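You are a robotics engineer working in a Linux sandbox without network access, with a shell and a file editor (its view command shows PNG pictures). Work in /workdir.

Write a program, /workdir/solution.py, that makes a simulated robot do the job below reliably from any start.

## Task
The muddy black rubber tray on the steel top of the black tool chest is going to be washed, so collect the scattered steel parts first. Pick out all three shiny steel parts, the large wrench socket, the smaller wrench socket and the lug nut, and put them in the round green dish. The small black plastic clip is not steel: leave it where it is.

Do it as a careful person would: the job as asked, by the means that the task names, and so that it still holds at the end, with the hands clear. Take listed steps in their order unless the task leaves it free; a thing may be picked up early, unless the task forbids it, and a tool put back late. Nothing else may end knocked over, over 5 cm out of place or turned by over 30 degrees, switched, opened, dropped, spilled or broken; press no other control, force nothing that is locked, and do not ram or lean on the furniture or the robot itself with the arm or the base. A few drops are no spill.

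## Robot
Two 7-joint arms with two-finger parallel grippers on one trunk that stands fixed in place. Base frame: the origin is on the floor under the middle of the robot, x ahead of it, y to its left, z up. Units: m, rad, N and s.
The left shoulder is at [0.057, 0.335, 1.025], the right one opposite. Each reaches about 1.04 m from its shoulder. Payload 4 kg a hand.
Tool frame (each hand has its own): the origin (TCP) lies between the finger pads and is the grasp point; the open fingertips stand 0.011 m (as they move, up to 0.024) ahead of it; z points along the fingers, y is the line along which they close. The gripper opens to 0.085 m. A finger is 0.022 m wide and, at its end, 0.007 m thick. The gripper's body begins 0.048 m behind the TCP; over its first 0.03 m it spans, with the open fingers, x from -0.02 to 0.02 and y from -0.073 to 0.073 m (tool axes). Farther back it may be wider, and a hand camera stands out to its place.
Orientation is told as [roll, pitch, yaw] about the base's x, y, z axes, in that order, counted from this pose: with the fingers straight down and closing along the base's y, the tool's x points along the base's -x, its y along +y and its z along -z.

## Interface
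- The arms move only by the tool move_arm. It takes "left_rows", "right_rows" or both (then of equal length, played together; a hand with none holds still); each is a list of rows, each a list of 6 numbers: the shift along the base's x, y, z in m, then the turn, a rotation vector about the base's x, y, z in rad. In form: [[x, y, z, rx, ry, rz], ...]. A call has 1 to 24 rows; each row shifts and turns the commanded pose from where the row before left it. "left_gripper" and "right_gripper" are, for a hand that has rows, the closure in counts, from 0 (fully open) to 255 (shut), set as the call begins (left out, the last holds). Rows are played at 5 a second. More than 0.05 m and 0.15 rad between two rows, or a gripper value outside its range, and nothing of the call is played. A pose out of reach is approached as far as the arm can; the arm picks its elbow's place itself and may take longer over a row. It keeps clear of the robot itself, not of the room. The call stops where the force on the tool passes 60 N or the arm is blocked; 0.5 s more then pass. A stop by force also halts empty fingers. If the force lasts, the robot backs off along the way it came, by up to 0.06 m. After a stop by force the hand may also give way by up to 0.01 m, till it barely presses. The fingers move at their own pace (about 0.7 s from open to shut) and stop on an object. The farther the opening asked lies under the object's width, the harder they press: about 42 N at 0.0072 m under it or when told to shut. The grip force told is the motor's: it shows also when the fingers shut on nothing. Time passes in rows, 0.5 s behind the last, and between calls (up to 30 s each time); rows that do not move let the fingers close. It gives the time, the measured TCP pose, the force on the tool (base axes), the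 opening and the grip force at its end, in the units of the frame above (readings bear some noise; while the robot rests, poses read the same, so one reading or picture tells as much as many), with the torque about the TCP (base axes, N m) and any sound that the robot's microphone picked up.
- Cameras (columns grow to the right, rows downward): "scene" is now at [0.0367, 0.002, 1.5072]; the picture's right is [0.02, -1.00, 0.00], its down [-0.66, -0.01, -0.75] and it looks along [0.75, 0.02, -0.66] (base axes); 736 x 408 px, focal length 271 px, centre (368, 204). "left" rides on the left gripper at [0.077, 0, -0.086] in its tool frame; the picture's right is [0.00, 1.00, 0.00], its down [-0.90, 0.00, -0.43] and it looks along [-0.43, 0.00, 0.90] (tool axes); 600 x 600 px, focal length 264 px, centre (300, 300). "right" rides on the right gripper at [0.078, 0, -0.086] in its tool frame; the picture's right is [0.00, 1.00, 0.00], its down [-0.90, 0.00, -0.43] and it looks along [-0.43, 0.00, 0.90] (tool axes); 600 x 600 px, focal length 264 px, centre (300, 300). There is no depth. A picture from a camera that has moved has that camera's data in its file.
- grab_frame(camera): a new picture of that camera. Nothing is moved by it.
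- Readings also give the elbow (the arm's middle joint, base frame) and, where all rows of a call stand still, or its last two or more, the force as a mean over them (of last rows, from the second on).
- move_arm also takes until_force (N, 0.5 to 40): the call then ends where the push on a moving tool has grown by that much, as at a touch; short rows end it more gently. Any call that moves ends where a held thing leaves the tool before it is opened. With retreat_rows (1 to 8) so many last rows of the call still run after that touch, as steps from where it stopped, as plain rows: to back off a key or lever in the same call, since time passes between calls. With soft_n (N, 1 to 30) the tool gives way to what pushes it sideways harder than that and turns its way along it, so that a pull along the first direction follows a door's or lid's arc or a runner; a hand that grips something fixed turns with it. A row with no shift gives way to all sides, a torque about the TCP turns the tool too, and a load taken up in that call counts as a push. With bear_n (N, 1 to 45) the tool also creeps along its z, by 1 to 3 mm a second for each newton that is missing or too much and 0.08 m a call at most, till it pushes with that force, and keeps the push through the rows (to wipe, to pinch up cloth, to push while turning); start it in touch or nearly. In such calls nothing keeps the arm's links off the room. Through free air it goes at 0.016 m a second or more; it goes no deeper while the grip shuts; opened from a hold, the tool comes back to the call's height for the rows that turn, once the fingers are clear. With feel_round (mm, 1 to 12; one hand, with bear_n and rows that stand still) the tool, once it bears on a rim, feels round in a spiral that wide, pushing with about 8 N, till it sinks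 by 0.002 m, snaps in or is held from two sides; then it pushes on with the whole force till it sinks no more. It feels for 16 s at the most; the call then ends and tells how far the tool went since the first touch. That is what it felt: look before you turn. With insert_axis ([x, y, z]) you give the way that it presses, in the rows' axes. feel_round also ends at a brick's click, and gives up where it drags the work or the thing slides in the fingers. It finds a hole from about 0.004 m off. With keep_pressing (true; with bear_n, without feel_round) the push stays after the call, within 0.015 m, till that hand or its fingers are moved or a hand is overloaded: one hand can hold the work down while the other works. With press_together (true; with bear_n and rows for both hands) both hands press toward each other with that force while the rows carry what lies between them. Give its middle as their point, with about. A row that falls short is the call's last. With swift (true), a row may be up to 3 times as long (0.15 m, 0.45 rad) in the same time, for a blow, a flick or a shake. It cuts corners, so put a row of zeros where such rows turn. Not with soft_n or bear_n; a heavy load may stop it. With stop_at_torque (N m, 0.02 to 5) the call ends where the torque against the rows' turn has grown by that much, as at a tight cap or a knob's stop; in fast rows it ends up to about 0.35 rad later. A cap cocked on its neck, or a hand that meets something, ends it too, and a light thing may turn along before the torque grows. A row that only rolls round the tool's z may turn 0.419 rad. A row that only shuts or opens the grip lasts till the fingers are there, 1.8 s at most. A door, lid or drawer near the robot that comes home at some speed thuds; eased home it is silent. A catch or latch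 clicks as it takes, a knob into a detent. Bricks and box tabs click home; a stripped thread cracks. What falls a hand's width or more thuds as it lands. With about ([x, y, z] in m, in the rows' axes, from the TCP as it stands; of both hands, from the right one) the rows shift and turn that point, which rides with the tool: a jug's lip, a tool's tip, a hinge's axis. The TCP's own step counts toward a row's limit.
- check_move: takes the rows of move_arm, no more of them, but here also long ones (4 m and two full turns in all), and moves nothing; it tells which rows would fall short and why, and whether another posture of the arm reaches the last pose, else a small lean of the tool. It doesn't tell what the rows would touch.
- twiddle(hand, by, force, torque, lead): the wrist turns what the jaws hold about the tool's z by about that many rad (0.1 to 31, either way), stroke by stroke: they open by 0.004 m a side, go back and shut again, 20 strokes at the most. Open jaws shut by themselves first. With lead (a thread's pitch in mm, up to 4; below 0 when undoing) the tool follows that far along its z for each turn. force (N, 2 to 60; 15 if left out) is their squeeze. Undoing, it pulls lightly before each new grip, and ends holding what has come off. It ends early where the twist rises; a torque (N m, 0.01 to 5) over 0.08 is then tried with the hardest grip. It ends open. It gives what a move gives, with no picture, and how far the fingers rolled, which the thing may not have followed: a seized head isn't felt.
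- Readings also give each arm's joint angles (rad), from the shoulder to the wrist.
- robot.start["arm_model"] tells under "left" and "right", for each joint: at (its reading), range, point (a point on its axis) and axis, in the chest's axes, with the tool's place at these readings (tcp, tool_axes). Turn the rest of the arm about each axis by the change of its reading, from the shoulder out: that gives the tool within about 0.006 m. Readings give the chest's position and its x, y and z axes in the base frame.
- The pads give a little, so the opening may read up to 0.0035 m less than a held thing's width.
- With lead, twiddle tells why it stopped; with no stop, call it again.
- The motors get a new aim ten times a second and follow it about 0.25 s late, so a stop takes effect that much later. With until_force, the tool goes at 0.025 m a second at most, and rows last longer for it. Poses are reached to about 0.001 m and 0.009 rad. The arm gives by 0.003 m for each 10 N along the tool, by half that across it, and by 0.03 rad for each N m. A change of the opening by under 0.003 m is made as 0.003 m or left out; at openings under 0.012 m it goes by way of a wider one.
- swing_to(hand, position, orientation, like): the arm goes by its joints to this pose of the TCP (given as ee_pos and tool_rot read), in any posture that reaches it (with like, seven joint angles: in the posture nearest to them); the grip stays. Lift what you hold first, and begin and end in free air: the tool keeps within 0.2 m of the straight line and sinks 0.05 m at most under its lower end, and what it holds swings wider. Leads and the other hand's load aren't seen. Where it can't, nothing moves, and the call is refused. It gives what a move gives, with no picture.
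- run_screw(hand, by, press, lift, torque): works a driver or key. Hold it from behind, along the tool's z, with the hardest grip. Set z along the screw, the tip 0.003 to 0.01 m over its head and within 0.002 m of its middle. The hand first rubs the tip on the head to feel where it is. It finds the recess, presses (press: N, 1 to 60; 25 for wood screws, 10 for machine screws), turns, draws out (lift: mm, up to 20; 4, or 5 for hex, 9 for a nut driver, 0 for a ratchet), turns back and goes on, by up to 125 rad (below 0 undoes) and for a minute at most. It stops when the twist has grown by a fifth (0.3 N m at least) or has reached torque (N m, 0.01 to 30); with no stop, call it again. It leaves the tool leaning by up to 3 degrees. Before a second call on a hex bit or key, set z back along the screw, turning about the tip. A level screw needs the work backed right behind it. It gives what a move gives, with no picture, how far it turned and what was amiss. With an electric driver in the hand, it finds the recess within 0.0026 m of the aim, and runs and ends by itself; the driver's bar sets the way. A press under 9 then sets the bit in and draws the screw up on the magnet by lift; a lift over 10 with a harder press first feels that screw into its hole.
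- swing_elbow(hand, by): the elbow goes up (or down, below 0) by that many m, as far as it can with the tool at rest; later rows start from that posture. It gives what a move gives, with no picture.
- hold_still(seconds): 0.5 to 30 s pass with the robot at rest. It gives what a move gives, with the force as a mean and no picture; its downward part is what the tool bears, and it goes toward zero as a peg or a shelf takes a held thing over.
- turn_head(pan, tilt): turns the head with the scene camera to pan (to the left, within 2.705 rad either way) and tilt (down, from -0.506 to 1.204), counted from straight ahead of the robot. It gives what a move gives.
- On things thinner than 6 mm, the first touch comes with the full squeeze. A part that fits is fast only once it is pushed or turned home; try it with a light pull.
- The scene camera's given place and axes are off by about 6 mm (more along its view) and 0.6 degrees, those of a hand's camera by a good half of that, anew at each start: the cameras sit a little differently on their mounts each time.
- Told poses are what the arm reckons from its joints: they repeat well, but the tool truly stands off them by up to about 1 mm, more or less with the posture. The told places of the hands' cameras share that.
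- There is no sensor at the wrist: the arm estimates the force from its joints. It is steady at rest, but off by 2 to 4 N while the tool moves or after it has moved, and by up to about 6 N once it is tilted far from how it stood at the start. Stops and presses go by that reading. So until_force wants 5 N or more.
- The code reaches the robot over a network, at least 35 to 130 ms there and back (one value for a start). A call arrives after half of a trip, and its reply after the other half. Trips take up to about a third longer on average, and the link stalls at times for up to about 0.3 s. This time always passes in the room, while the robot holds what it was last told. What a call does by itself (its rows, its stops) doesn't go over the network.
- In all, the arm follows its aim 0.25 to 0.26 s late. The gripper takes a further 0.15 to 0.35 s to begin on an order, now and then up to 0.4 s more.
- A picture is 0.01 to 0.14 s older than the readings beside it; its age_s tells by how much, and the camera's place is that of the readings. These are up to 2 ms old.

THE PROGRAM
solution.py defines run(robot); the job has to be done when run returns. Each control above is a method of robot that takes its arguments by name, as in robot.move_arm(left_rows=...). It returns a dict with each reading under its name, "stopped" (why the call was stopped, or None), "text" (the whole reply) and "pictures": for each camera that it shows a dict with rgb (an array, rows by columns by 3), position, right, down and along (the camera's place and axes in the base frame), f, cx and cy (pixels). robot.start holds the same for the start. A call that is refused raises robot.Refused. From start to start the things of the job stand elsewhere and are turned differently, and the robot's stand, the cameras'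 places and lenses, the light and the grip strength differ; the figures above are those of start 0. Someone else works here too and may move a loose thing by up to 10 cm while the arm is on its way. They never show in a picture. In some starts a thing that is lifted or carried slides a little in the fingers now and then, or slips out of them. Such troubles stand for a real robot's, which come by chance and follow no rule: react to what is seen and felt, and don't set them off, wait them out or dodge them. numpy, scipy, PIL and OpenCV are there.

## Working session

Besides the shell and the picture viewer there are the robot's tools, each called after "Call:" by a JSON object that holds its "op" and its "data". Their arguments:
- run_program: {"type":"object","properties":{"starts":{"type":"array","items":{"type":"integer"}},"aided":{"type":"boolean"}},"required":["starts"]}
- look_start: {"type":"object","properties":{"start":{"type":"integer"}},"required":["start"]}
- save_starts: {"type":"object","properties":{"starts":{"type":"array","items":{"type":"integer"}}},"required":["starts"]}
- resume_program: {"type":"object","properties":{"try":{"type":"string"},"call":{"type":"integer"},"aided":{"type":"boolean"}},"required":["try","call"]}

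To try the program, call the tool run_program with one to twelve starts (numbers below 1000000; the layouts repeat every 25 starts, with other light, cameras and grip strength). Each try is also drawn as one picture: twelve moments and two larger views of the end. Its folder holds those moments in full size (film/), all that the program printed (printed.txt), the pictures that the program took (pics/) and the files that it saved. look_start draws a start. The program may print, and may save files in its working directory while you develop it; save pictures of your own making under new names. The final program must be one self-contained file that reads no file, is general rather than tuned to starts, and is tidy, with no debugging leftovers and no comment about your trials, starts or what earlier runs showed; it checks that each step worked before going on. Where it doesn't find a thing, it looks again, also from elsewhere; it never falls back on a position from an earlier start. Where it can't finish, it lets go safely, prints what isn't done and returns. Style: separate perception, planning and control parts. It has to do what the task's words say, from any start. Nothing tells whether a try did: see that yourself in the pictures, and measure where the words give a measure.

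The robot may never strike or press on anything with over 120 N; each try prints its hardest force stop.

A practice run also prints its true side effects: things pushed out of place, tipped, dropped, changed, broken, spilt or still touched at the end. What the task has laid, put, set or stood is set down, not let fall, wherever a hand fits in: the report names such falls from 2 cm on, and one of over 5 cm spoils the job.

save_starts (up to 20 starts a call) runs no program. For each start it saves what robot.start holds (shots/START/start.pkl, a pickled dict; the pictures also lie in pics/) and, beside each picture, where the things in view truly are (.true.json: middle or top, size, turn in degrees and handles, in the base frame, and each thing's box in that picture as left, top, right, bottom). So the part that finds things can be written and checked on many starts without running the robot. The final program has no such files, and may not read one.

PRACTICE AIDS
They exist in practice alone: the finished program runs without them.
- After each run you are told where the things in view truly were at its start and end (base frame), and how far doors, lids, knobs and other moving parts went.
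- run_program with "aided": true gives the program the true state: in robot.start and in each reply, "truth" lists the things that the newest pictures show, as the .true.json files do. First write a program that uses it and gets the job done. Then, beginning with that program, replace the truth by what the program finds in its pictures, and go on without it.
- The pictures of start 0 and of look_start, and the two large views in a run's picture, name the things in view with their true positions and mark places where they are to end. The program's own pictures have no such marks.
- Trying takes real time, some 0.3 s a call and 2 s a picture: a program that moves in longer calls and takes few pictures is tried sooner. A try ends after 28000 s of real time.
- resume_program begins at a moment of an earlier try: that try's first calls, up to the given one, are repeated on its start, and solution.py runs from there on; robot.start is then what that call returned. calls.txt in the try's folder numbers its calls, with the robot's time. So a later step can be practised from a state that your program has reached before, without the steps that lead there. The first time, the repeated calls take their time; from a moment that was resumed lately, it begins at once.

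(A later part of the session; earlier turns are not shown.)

View /tmp/sheet.png

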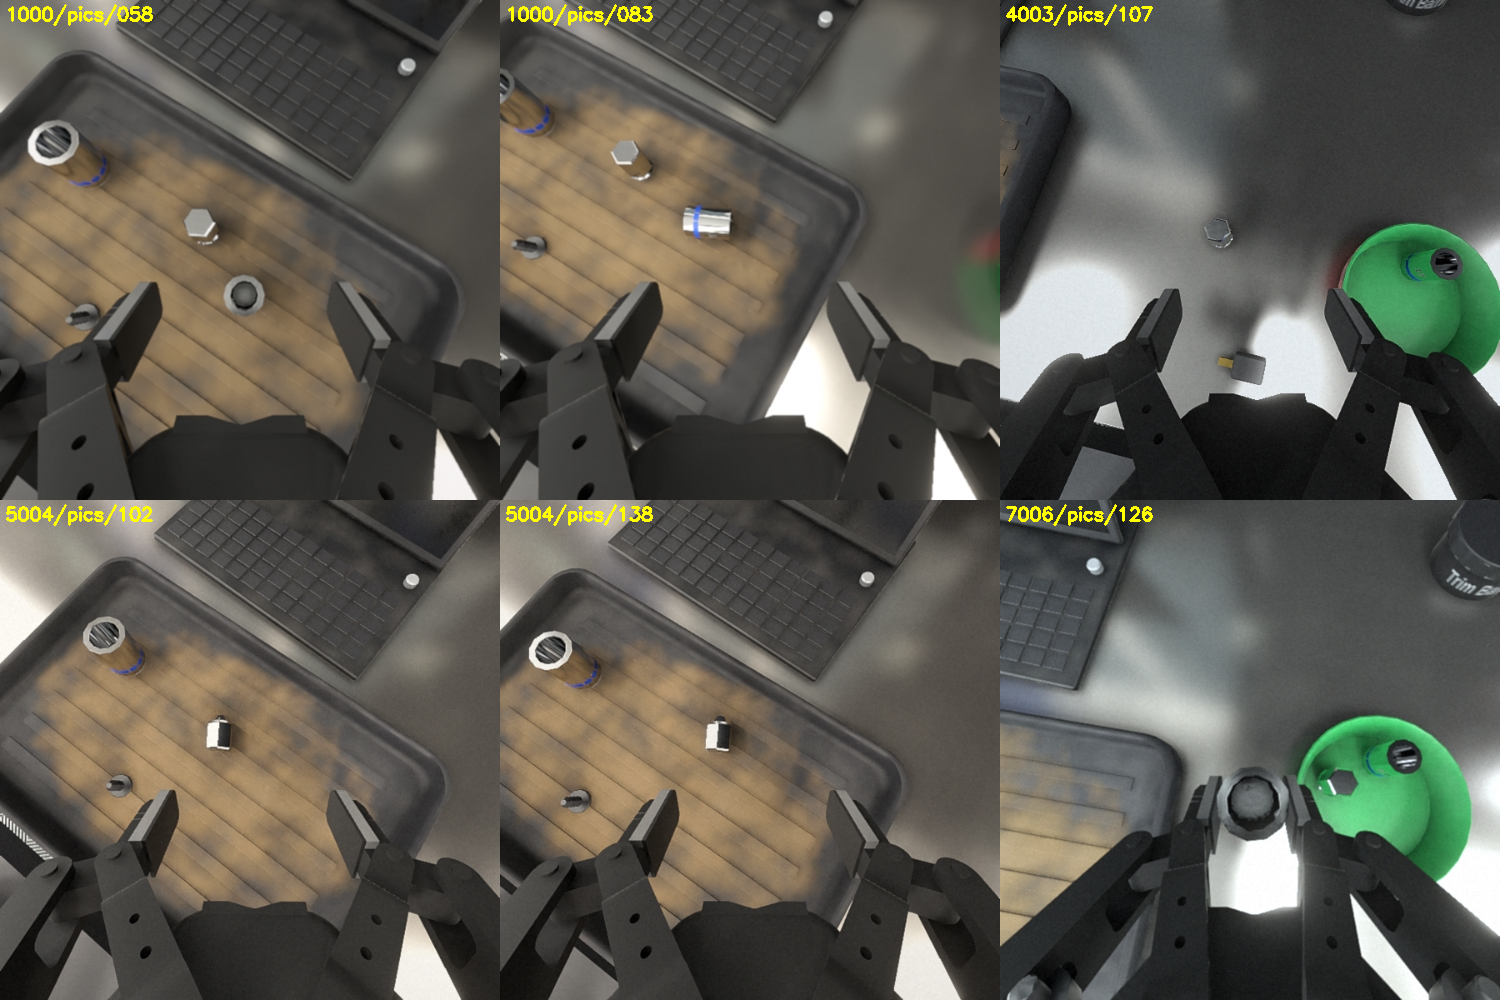

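Call:
{"op": "run_program", "data": {"starts": [8007,9008,10009,11010,12011,13013,14015,15016,16019,17020,18021,19023], "aided": false}}

```text
start 8007: the program ran to its end; ended at 166 s after 122 calls; force stops 0; side effects: none; picture: runs/019_start8007/film.png
truly, at the start (base frame, m): socket middle [0.665, 0.222, 1.043], turned -90.0 degrees; detergent dish middle [0.715, -0.369, 1.031], turned 179.0 degrees; socket middle [0.585, -0.008, 1.041], turned -90.0 degrees; lug nut middle [0.675, 0.102, 1.039], turned -90.0 degrees; chest lock knob middle [0.429, -0.085, 0.947], turned to 0.0 degrees (shut 0.0, open 90.0); chest key middle [0.52, -0.309, 1.02], turned -90.0 degrees; trim clip middle [0.565, 0.142, 1.032], turned -90.0 degrees; molded floor liner middle [0.625, 0.102, 1.03], turned -90.0 degrees
truly, at the end (base frame, m): socket middle [0.694, -0.374, 1.04], turned -117.0 degrees; detergent dish middle [0.715, -0.369, 1.031], turned 179.0 degrees; socket middle [0.75, -0.376, 1.038], turned -126.0 degrees; lug nut middle [0.722, -0.34, 1.036], turned -120.0 degrees; chest key middle [0.52, -0.309, 1.02], turned -90.0 degrees; foam cannon head middle [0.6, 0.779, 0.966], turned -90.0 degrees
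truly, parts that move: chest lock knob turns from 0 (shut) to 90 (open) degrees: 0 at the start, 0 to 0 on the way, 0 at the end; wide top chest drawer slides from 0 (shut) to 464 (open) mm: 0 at the start, 0 to 0 on the way, 0 at the end; tablet power key slides from 0 (shut) to 3 (open) mm: -0 at the start, -0 to -0 on the way, -0 at the end; tablet screen turns from 0 (shut) to 115 (open) degrees: 110.1 at the start, 110.1 to 110.1 on the way, 110.1 at the end; first right chest drawer slides from 0 (shut) to 464 (open) mm: 0 at the start, 0 to 0 on the way, 0 at the end; first left chest drawer slides from 0 (shut) to 464 (open) mm: 0 at the start, 0 to 0 on the way, 0 at the end
All three steel parts are in the dish.

start 9008: the program ran to its end; ended at 180 s after 123 calls; force stops 0; side effects: none; picture: runs/019_start9008/film.png
truly, at the start (base frame, m): socket middle [0.786, 0.24, 1.043], turned -90.0 degrees; detergent dish middle [0.783, -0.307, 1.031], turned -123.0 degrees; socket middle [0.706, 0.01, 1.041], turned -90.0 degrees; lug nut middle [0.796, 0.12, 1.039], turned -90.0 degrees; chest lock knob middle [0.479, -0.035, 0.947], turned to 0.0 degrees (shut 0.0, open 90.0); chest key middle [0.57, -0.259, 1.02], turned -90.0 degrees
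truly, at the end (base frame, m): socket middle [0.777, -0.314, 1.04], turned -87.0 degrees; detergent dish middle [0.783, -0.307, 1.031], turned -123.0 degrees; socket middle [0.819, -0.31, 1.038], turned -117.0 degrees; lug nut middle [0.792, -0.278, 1.036], turned -96.0 degrees; chest key middle [0.57, -0.259, 1.02], turned -90.0 degrees
truly, parts that move: chest lock knob turns from 0 (shut) to 90 (open) degrees: 0 at the start, 0 to 0 on the way, 0 at the end; wide top chest drawer slides from 0 (shut) to 464 (open) mm: 0 at the start, 0 to 0 on the way, 0 at the end; tablet power key slides from 0 (shut) to 3 (open) mm: -0 at the start, -0 to -0 on the way, -0 at the end; tablet screen turns from 0 (shut) to 115 (open) degrees: 110.1 at the start, 110.1 to 110.1 on the way, 110.1 at the end; first right chest drawer slides from 0 (shut) to 464 (open) mm: 0 at the start, 0 to 0 on the way, 0 at the end; first left chest drawer slides from 0 (shut) to 464 (open) mm: 0 at the start, 0 to 0 on the way, 0 at the end
All three steel parts are in the dish.

start 10009: the program ran to its end; ended at 183 s after 148 calls; force stops 0; side effects: none; picture: runs/019_start10009/film.png
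truly, at the start (base frame, m): socket middle [0.615, 0.152, 1.043], turned -90.0 degrees; detergent dish middle [0.619, -0.295, 1.031], turned -55.0 degrees; socket middle [0.535, -0.078, 1.041], turned -90.0 degrees; lug nut middle [0.625, 0.032, 1.039], turned -90.0 degrees; chest key middle [0.47, -0.309, 1.02], turned -90.0 degrees; chest lock knob middle [0.379, -0.085, 0.947], turned to 0.0 degrees (shut 0.0, open 90.0); trim clip middle [0.515, 0.072, 1.032], turned -90.0 degrees; molded floor liner middle [0.575, 0.032, 1.03], turned -90.0 degrees; foam cannon head middle [0.55, 0.779, 0.966], turned -90.0 degrees
truly, at the end (base frame, m): socket middle [0.602, -0.296, 1.04], turned -156.0 degrees; detergent dish middle [0.619, -0.295, 1.031], turned -55.0 degrees; socket middle [0.653, -0.298, 1.038], turned -115.0 degrees; lug nut middle [0.624, -0.263, 1.036], turned -114.0 degrees; chest key middle [0.47, -0.309, 1.02], turned -90.0 degrees; foam cannon head middle [0.55, 0.779, 0.966], turned -90.0 degrees
truly, parts that move: chest lock knob turns from 0 (shut) to 90 (open) degrees: 0 at the start, 0 to 0 on the way, 0 at the end; wide top chest drawer slides from 0 (shut) to 464 (open) mm: 0 at the start, 0 to 0 on the way, 0 at the end; tablet power key slides from 0 (shut) to 3 (open) mm: -0 at the start, -0 to -0 on the way, -0 at the end; tablet screen turns from 0 (shut) to 115 (open) degrees: 110.1 at the start, 110.1 to 110.1 on the way, 110.1 at the end; first right chest drawer slides from 0 (shut) to 464 (open) mm: 0 at the start, 0 to 0 on the way, 0 at the end; first left chest drawer slides from 0 (shut) to 464 (open) mm: 0 at the start, 0 to 0 on the way, 0 at the end
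Looking again: the large socket is not under the hand.
All three steel parts are in the dish.

start 11010: the program ran to its end; ended at 175 s after 137 calls; force stops 0; side effects: none; picture: runs/019_start11010/film.png
truly, at the start (base frame, m): socket middle [0.615, 0.19, 1.043], turned -90.0 degrees; detergent dish middle [0.645, -0.381, 1.031], turned 58.0 degrees; socket middle [0.535, -0.04, 1.041], turned -90.0 degrees; lug nut middle [0.625, 0.07, 1.039], turned -90.0 degrees; trim clip middle [0.515, 0.11, 1.032], turned -90.0 degrees; chest key middle [0.47, -0.259, 1.02], turned -90.0 degrees; molded floor liner middle [0.575, 0.07, 1.03], turned -90.0 degrees; chest lock knob middle [0.379, -0.035, 0.947], turned to 0.0 degrees (shut 0.0, open 90.0)
truly, at the end (base frame, m): socket middle [0.629, -0.389, 1.04], turned -99.0 degrees; detergent dish middle [0.645, -0.381, 1.031], turned 58.0 degrees; socket middle [0.674, -0.39, 1.038], turned -98.0 degrees; lug nut middle [0.647, -0.351, 1.036], turned -124.0 degrees; chest key middle [0.47, -0.259, 1.02], turned -90.0 degrees; foam cannon head middle [0.55, 0.829, 0.966], turned -90.0 degrees
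truly, parts that move: chest lock knob turns from 0 (shut) to 90 (open) degrees: 0 at the start, 0 to 0 on the way, 0 at the end; wide top chest drawer slides from 0 (shut) to 464 (open) mm: 0 at the start, 0 to 0 on the way, 0 at the end; tablet power key slides from 0 (shut) to 3 (open) mm: -0 at the start, -0 to -0 on the way, -0 at the end; tablet screen turns from 0 (shut) to 115 (open) degrees: 110.1 at the start, 110.1 to 110.1 on the way, 110.1 at the end; first right chest drawer slides from 0 (shut) to 464 (open) mm: 0 at the start, 0 to 0 on the way, 0 at the end; first left chest drawer slides from 0 (shut) to 464 (open) mm: 0 at the start, 0 to 0 on the way, 0 at the end
All three steel parts are in the dish.

start 12011: the program ran to its end; ended at 162 s after 122 calls; force stops 0; side effects: none; picture: runs/019_start12011/film.png
truly, at the start (base frame, m): socket middle [0.665, 0.235, 1.043], turned -90.0 degrees; detergent dish middle [0.791, -0.175, 1.031], turned -172.0 degrees; socket middle [0.585, 0.005, 1.041], turned -90.0 degrees; lug nut middle [0.675, 0.115, 1.039], turned -90.0 degrees; chest lock knob middle [0.429, -0.085, 0.947], turned to 0.0 degrees (shut 0.0, open 90.0); chest key middle [0.52, -0.309, 1.02], turned -90.0 degrees; trim clip middle [0.565, 0.155, 1.032], turned -90.0 degrees; molded floor liner middle [0.625, 0.115, 1.03], turned -90.0 degrees
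truly, at the end (base frame, m): socket middle [0.777, -0.18, 1.04], turned -102.0 degrees; detergent dish middle [0.791, -0.175, 1.031], turned -172.0 degrees; socket middle [0.828, -0.174, 1.038], turned -111.0 degrees; lug nut middle [0.795, -0.144, 1.036], turned -104.0 degrees; chest key middle [0.52, -0.309, 1.02], turned -90.0 degrees; foam cannon head middle [0.6, 0.779, 0.966], turned -90.0 degrees
truly, parts that move: chest lock knob turns from 0 (shut) to 90 (open) degrees: 0 at the start, 0 to 0 on the way, 0 at the end; wide top chest drawer slides from 0 (shut) to 464 (open) mm: 0 at the start, 0 to 0 on the way, 0 at the end; tablet power key slides from 0 (shut) to 3 (open) mm: -0 at the start, -0 to -0 on the way, -0 at the end; tablet screen turns from 0 (shut) to 115 (open) degrees: 110.1 at the start, 110.1 to 110.1 on the way, 110.1 at the end; first left chest drawer slides from 0 (shut) to 464 (open) mm: 0 at the start, 0 to 0 on the way, 0 at the end
All three steel parts are in the dish.

start 13013: the program ran to its end; ended at 173 s after 146 calls; force stops 0; side effects: none; picture: runs/019_start13013/film.png
truly, at the start (base frame, m): socket middle [0.756, 0.19, 1.043], turned -90.0 degrees; detergent dish middle [0.806, -0.273, 1.031], turned -145.0 degrees; socket middle [0.676, -0.04, 1.041], turned -90.0 degrees; lug nut middle [0.766, 0.07, 1.039], turned -90.0 degrees; chest lock knob middle [0.479, -0.085, 0.947], turned to 0.0 degrees (shut 0.0, open 90.0); chest key middle [0.57, -0.309, 1.02], turned -90.0 degrees; trim clip middle [0.656, 0.11, 1.032], turned -90.0 degrees
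truly, at the end (base frame, m): socket middle [0.79, -0.286, 1.04], turned -104.0 degrees; detergent dish middle [0.806, -0.273, 1.031], turned -145.0 degrees; socket middle [0.842, -0.277, 1.038], turned -134.0 degrees; lug nut middle [0.81, -0.247, 1.036], turned -113.0 degrees; chest key middle [0.57, -0.309, 1.02], turned -90.0 degrees; foam cannon head middle [0.65, 0.779, 0.966], turned -90.0 degrees
truly, parts that move: chest lock knob turns from 0 (shut) to 90 (open) degrees: 0 at the start, 0 to 0 on the way, 0 at the end; wide top chest drawer slides from 0 (shut) to 464 (open) mm: 0 at the start, 0 to 0 on the way, 0 at the end; tablet power key slides from 0 (shut) to 3 (open) mm: -0 at the start, -0 to -0 on the way, -0 at the end; tablet screen turns from 0 (shut) to 115 (open) degrees: 110.1 at the start, 110.1 to 110.1 on the way, 110.1 at the end; first right chest drawer slides from 0 (shut) to 464 (open) mm: 0 at the start, 0 to 0 on the way, 0 at the end; first left chest drawer slides from 0 (shut) to 464 (open) mm: 0 at the start, 0 to 0 on the way, 0 at the end
Looking again: the smaller socket is not under the hand.
All three steel parts are in the dish.

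start 14015: the program ran to its end; ended at 164 s after 122 calls; force stops 0; side effects: none; picture: runs/019_start14015/film.png
truly, at the start (base frame, m): socket middle [0.715, 0.121, 1.043], turned -90.0 degrees; detergent dish middle [0.645, -0.376, 1.031], turned 96.0 degrees; socket middle [0.635, -0.109, 1.041], turned -90.0 degrees; lug nut middle [0.725, 0.001, 1.039], turned -90.0 degrees; chest key middle [0.57, -0.259, 1.02], turned -90.0 degrees; chest lock knob middle [0.479, -0.035, 0.947], turned to 0.0 degrees (shut 0.0, open 90.0); trim clip middle [0.615, 0.041, 1.032], turned -90.0 degrees; molded floor liner middle [0.675, 0.001, 1.03], turned -90.0 degrees
truly, at the end (base frame, m): socket middle [0.624, -0.374, 1.04], turned -110.0 degrees; detergent dish middle [0.645, -0.376, 1.031], turned 96.0 degrees; socket middle [0.677, -0.383, 1.038], turned -115.0 degrees; lug nut middle [0.653, -0.346, 1.036], turned -120.0 degrees; chest key middle [0.57, -0.259, 1.02], turned -90.0 degrees
truly, parts that move: chest lock knob turns from 0 (shut) to 90 (open) degrees: 0 at the start, 0 to 0 on the way, 0 at the end; wide top chest drawer slides from 0 (shut) to 464 (open) mm: 0 at the start, 0 to 0 on the way, 0 at the end; tablet power key slides from 0 (shut) to 3 (open) mm: -0 at the start, -0 to -0 on the way, -0 at the end; tablet screen turns from 0 (shut) to 115 (open) degrees: 110.1 at the start, 110.1 to 110.1 on the way, 110.1 at the end; first right chest drawer slides from 0 (shut) to 464 (open) mm: 0 at the start, 0 to 0 on the way, 0 at the end; first left chest drawer slides from 0 (shut) to 464 (open) mm: 0 at the start, 0 to 0 on the way, 0 at the end
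All three steel parts are in the dish.

start 15016: the program ran to its end; ended at 159 s after 121 calls; force stops 0; side effects: none; picture: runs/019_start15016/film.png
truly, at the start (base frame, m): socket middle [0.631, 0.19, 1.043], turned -90.0 degrees; detergent dish middle [0.651, -0.346, 1.031], turned 41.0 degrees; socket middle [0.551, -0.04, 1.041], turned -90.0 degrees; lug nut middle [0.641, 0.07, 1.039], turned -90.0 degrees; chest key middle [0.52, -0.309, 1.02], turned -90.0 degrees; chest lock knob middle [0.429, -0.085, 0.947], turned to 0.0 degrees (shut 0.0, open 90.0); trim clip middle [0.531, 0.11, 1.032], turned -90.0 degrees; molded floor liner middle [0.591, 0.07, 1.03], turned -90.0 degrees
truly, at the end (base frame, m): socket middle [0.632, -0.349, 1.04], turned -115.0 degrees; detergent dish middle [0.651, -0.346, 1.031], turned 41.0 degrees; socket middle [0.682, -0.357, 1.038], turned -123.0 degrees; lug nut middle [0.659, -0.319, 1.036], turned -118.0 degrees; chest key middle [0.52, -0.309, 1.02], turned -90.0 degrees; foam cannon head middle [0.6, 0.779, 0.966], turned -90.0 degrees
truly, parts that move: chest lock knob turns from 0 (shut) to 90 (open) degrees: 0 at the start, 0 to 0 on the way, 0 at the end; wide top chest drawer slides from 0 (shut) to 464 (open) mm: 0 at the start, 0 to 0 on the way, 0 at the end; tablet power key slides from 0 (shut) to 3 (open) mm: -0 at the start, -0 to -0 on the way, -0 at the end; tablet screen turns from 0 (shut) to 115 (open) degrees: 110.1 at the start, 110.1 to 110.1 on the way, 110.1 at the end; first right chest drawer slides from 0 (shut) to 464 (open) mm: 0 at the start, 0 to 0 on the way, 0 at the end; first left chest drawer slides from 0 (shut) to 464 (open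) mm: 0 at the start, 0 to 0 on the way, 0 at the end
All three steel parts are in the dish.

start 16019: the program ran to its end; ended at 159 s after 123 calls; force stops 0; side effects: none; picture: runs/019_start16019/film.png
truly, at the start (base frame, m): socket middle [0.615, 0.17, 1.043], turned -90.0 degrees; detergent dish middle [0.628, -0.421, 1.031], turned 136.0 degrees; socket middle [0.535, -0.06, 1.041], turned -90.0 degrees; lug nut middle [0.625, 0.05, 1.039], turned -90.0 degrees; trim clip middle [0.515, 0.09, 1.032], turned -90.0 degrees; chest key middle [0.47, -0.259, 1.02], turned -90.0 degrees; molded floor liner middle [0.575, 0.05, 1.03], turned -90.0 degrees; chest lock knob middle [0.379, -0.035, 0.947], turned to 0.0 degrees (shut 0.0, open 90.0)
truly, at the end (base frame, m): socket middle [0.61, -0.418, 1.04], turned -123.0 degrees; detergent dish middle [0.628, -0.421, 1.031], turned 136.0 degrees; socket middle [0.661, -0.433, 1.038], turned -130.0 degrees; lug nut middle [0.64, -0.39, 1.036], turned -127.0 degrees; chest key middle [0.47, -0.259, 1.02], turned -90.0 degrees; foam cannon head middle [0.55, 0.829, 0.966], turned -90.0 degrees
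truly, parts that move: chest lock knob turns from 0 (shut) to 90 (open) degrees: 0 at the start, 0 to 0 on the way, 0 at the end; wide top chest drawer slides from 0 (shut) to 464 (open) mm: 0 at the start, 0 to 0 on the way, 0 at the end; tablet power key slides from 0 (shut) to 3 (open) mm: -0 at the start, -0 to -0 on the way, -0 at the end; tablet screen turns from 0 (shut) to 115 (open) degrees: 110.1 at the start, 110.1 to 110.1 on the way, 110.1 at the end; first right chest drawer slides from 0 (shut) to 464 (open) mm: 0 at the start, 0 to 0 on the way, 0 at the end; first left chest drawer slides from 0 (shut) to 464 (open) mm: 0 at the start, 0 to 0 on the way, 0 at the end
All three steel parts are in the dish.

start 17020: the program ran to its end; ended at 189 s after 147 calls; force stops 0; side effects: none; picture: runs/019_start17020/film.png
truly, at the start (base frame, m): socket middle [0.555, 0.29, 1.043], turned -90.0 degrees; detergent dish middle [0.764, -0.184, 1.031], turned 77.0 degrees; socket middle [0.475, 0.06, 1.041], turned -90.0 degrees; lug nut middle [0.565, 0.17, 1.039], turned -90.0 degrees; chest key middle [0.47, -0.208, 1.02], turned -90.0 degrees; chest lock knob middle [0.379, 0.015, 0.947], turned to 0.0 degrees (shut 0.0, open 90.0); molded floor liner middle [0.515, 0.17, 1.03], turned -90.0 degrees; trim clip middle [0.455, 0.21, 1.032], turned -90.0 degrees
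truly, at the end (base frame, m): socket middle [0.742, -0.189, 1.04], turned -129.0 degrees; detergent dish middle [0.764, -0.184, 1.031], turned 77.0 degrees; socket middle [0.8, -0.188, 1.038], turned -129.0 degrees; lug nut middle [0.769, -0.153, 1.036], turned -106.0 degrees; trim clip middle [0.455, 0.21, 1.032], turned -90.0 degrees; chest key middle [0.47, -0.208, 1.02], turned -90.0 degrees
truly, parts that move: chest lock knob turns from 0 (shut) to 90 (open) degrees: 0 at the start, 0 to 0 on the way, 0 at the end; tablet power key slides from 0 (shut) to 3 (open) mm: -0 at the start, -0 to -0 on the way, -0 at the end; wide top chest drawer slides from 0 (shut) to 464 (open) mm: 0 at the start, 0 to 0 on the way, 0 at the end; tablet screen turns from 0 (shut) to 115 (open) degrees: 110.1 at the start, 110.1 to 110.1 on the way, 110.1 at the end; first left chest drawer slides from 0 (shut) to 464 (open) mm: 0 at the start, 0 to 0 on the way, 0 at the end; first right chest drawer slides from 0 (shut) to 464 (open) mm: 0 at the start, 0 to 0 on the way, 0 at the end
All three steel parts are in the dish.

start 18021: the program ran to its end; ended at 172 s after 122 calls; force stops 0; side effects: none; picture: runs/019_start18021/film.png
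truly, at the start (base frame, m): socket middle [0.615, 0.245, 1.043], turned -90.0 degrees; detergent dish middle [0.536, -0.432, 1.031], turned 4.0 degrees; socket middle [0.535, 0.015, 1.041], turned -90.0 degrees; lug nut middle [0.625, 0.125, 1.039], turned -90.0 degrees; chest key middle [0.47, -0.209, 1.02], turned -90.0 degrees; chest lock knob middle [0.379, 0.015, 0.947], turned to 0.0 degrees (shut 0.0, open 90.0); trim clip middle [0.515, 0.165, 1.032], turned -90.0 degrees; molded floor liner middle [0.575, 0.125, 1.03], turned -90.0 degrees
truly, at the end (base frame, m): socket middle [0.514, -0.431, 1.04], turned -128.0 degrees; detergent dish middle [0.536, -0.432, 1.031], turned 4.0 degrees; socket middle [0.564, -0.446, 1.038], turned -140.0 degrees; lug nut middle [0.545, -0.404, 1.036], turned -128.0 degrees; chest key middle [0.47, -0.209, 1.02], turned -90.0 degrees
truly, parts that move: chest lock knob turns from 0 (shut) to 90 (open) degrees: 0 at the start, 0 to 0 on the way, 0 at the end; wide top chest drawer slides from 0 (shut) to 464 (open) mm: 0 at the start, 0 to 0 on the way, 0 at the end; tablet power key slides from 0 (shut) to 3 (open) mm: -0 at the start, -0 to -0 on the way, -0 at the end; tablet screen turns from 0 (shut) to 115 (open) degrees: 110.1 at the start, 110.1 to 110.1 on the way, 110.1 at the end; first right chest drawer slides from 0 (shut) to 464 (open) mm: 0 at the start, 0 to 0 on the way, 0 at the end; first left chest drawer slides from 0 (shut) to 464 (open) mm: 0 at the start, 0 to 0 on the way, 0 at the end
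All three steel parts are in the dish.

start 19023: the program ran to its end; ended at 180 s after 138 calls; force stops 0; side effects: none; picture: runs/019_start19023/film.png
truly, at the start (base frame, m): socket middle [0.715, 0.273, 1.043], turned -90.0 degrees; detergent dish middle [0.793, -0.185, 1.031], turned -53.0 degrees; socket middle [0.635, 0.043, 1.041], turned -90.0 degrees; lug nut middle [0.725, 0.153, 1.039], turned -90.0 degrees; chest lock knob middle [0.479, -0.035, 0.947], turned to 0.0 degrees (shut 0.0, open 90.0); chest key middle [0.57, -0.259, 1.02], turned -90.0 degrees; trim clip middle [0.615, 0.193, 1.032], turned -90.0 degrees; molded floor liner middle [0.675, 0.153, 1.03], turned -90.0 degrees
truly, at the end (base frame, m): socket middle [0.779, -0.195, 1.04], turned -112.0 degrees; detergent dish middle [0.793, -0.185, 1.031], turned -53.0 degrees; socket middle [0.826, -0.191, 1.038], turned -114.0 degrees; lug nut middle [0.799, -0.159, 1.036], turned -86.0 degrees; chest key middle [0.57, -0.259, 1.02], turned -90.0 degrees
truly, parts that move: chest lock knob turns from 0 (shut) to 90 (open) degrees: 0 at the start, 0 to 0 on the way, 0 at the end; wide top chest drawer slides from 0 (shut) to 464 (open) mm: 0 at the start, 0 to 0 on the way, 0 at the end; tablet power key slides from 0 (shut) to 3 (open) mm: -0 at the start, -0 to -0 on the way, -0 at the end; tablet screen turns from 0 (shut) to 115 (open) degrees: 110.1 at the start, 110.1 to 110.1 on the way, 110.1 at the end; first left chest drawer slides from 0 (shut) to 464 (open) mm: 0 at the start, 0 to 0 on the way, 0 at the end
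All three steel parts are in the dish.
```

```bash
cd /workdir && md5sum solution.py runs/019_start19023/solution.py runs/018_start24/solution.py && python3 - <<'EOF'
import cv2,numpy as np,glob
t=[]
for s in [8007,9008,10009,11010,12011,13013,14015,15016,16019,17020,18021,19023]:
    f=sorted(glob.glob(f'runs/019_start{s}/pics/*_*t.png'))[-1]
    im=cv2.imread(f)
    a=im.astype(int); g=(a[...,1]-np.maximum(a[...,0],a[...,2]))>35
    ys,xs=np.nonzero(g); cx,cy=int(np.median(xs)),int(np.median(ys))
    x0=np.clip(cx-130,0,340); y0=np.clip(cy-130,0,340)
    im=im[y0:y0+260,x0:x0+260].copy(); cv2.putText(im,str(s),(5,22),0,0.7,(0,255,255),2); t.append(im)
cv2.imwrite('/tmp/sheet.png',np.vstack([np.hstack(t[k:k+4]) for k in (0,4,8)]))
EOF
for s in 11010 17020 19023; do echo $s; ls runs/019_start$s/pics/*.png | xargs -n1 basename | sed 's/.png//' | tr '\n' ' '; echo; done
```

```text
cece77c9b10537e2eafa0011478b252e  solution.py
cece77c9b10537e2eafa0011478b252e  runs/019_start19023/solution.py
cece77c9b10537e2eafa0011478b252e  runs/018_start24/solution.py
11010
000_left 000_right 000_scene 006_scene 008_scene 011_right 015_right 018_right 022_right 025_right 029_right 033_right 036_right 040_right 043_right 047_right 050_right 054_right 059_right 067_right 071_right 079_right 083_right 087_right 090_right 095_right 103_right 108_right 116_right 120_right 123_right 127_right 131_right 139_right 143_right 151_right 154_right 157_right 161_right 
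17020
000_left 000_right 000_scene 006_scene 008_scene 011_right 015_right 018_right 022_right 025_right 029_right 033_right 036_right 040_right 044_right 047_right 051_right 054_right 058_right 061_right 065_right 069_right 078_right 083_right 093_right 096_right 100_right 103_right 108_right 116_right 120_right 128_right 132_right 135_right 138_right 143_right 151_right 154_right 162_right 166_right 169_right 172_right 
19023
000_left 000_right 000_scene 006_scene 008_scene 011_right 015_right 018_right 022_right 025_right 029_right 033_right 036_right 041_right 049_right 053_right 062_right 065_right 069_right 072_right 077_right 085_right 089_right 097_right 101_right 106_left 109_left 113_left 116_left 119_left 124_right 128_right 132_right 140_right 144_right 152_right 155_right 158_right 162_right 
```

View /tmp/sheet.png

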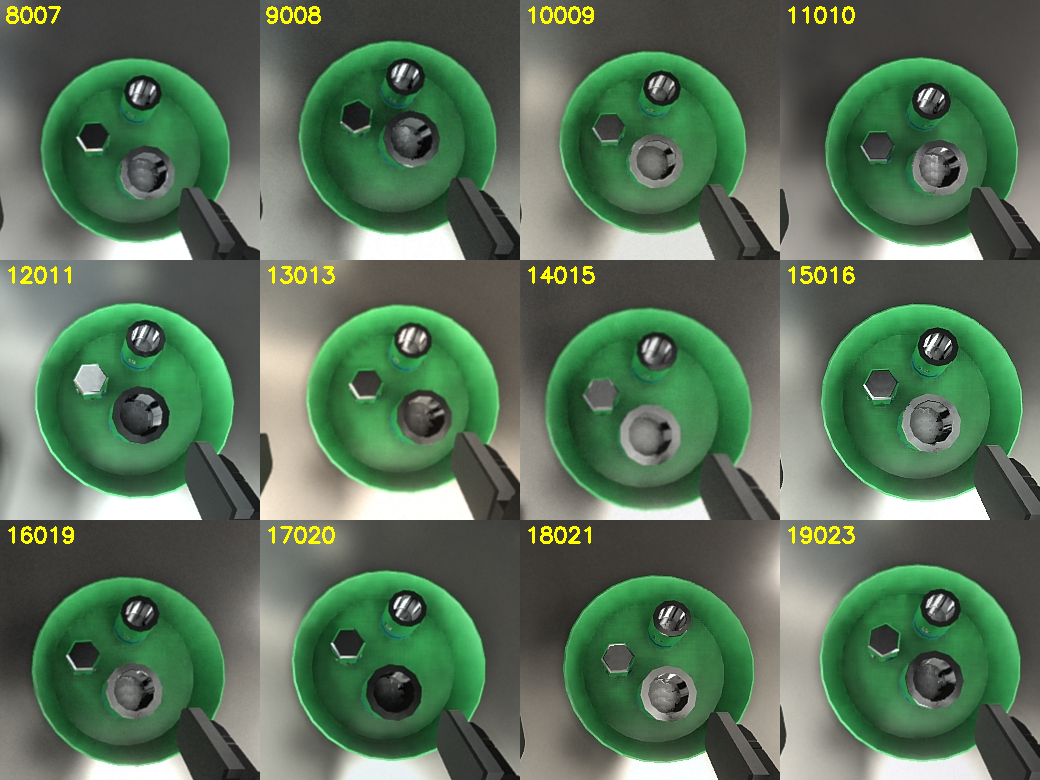

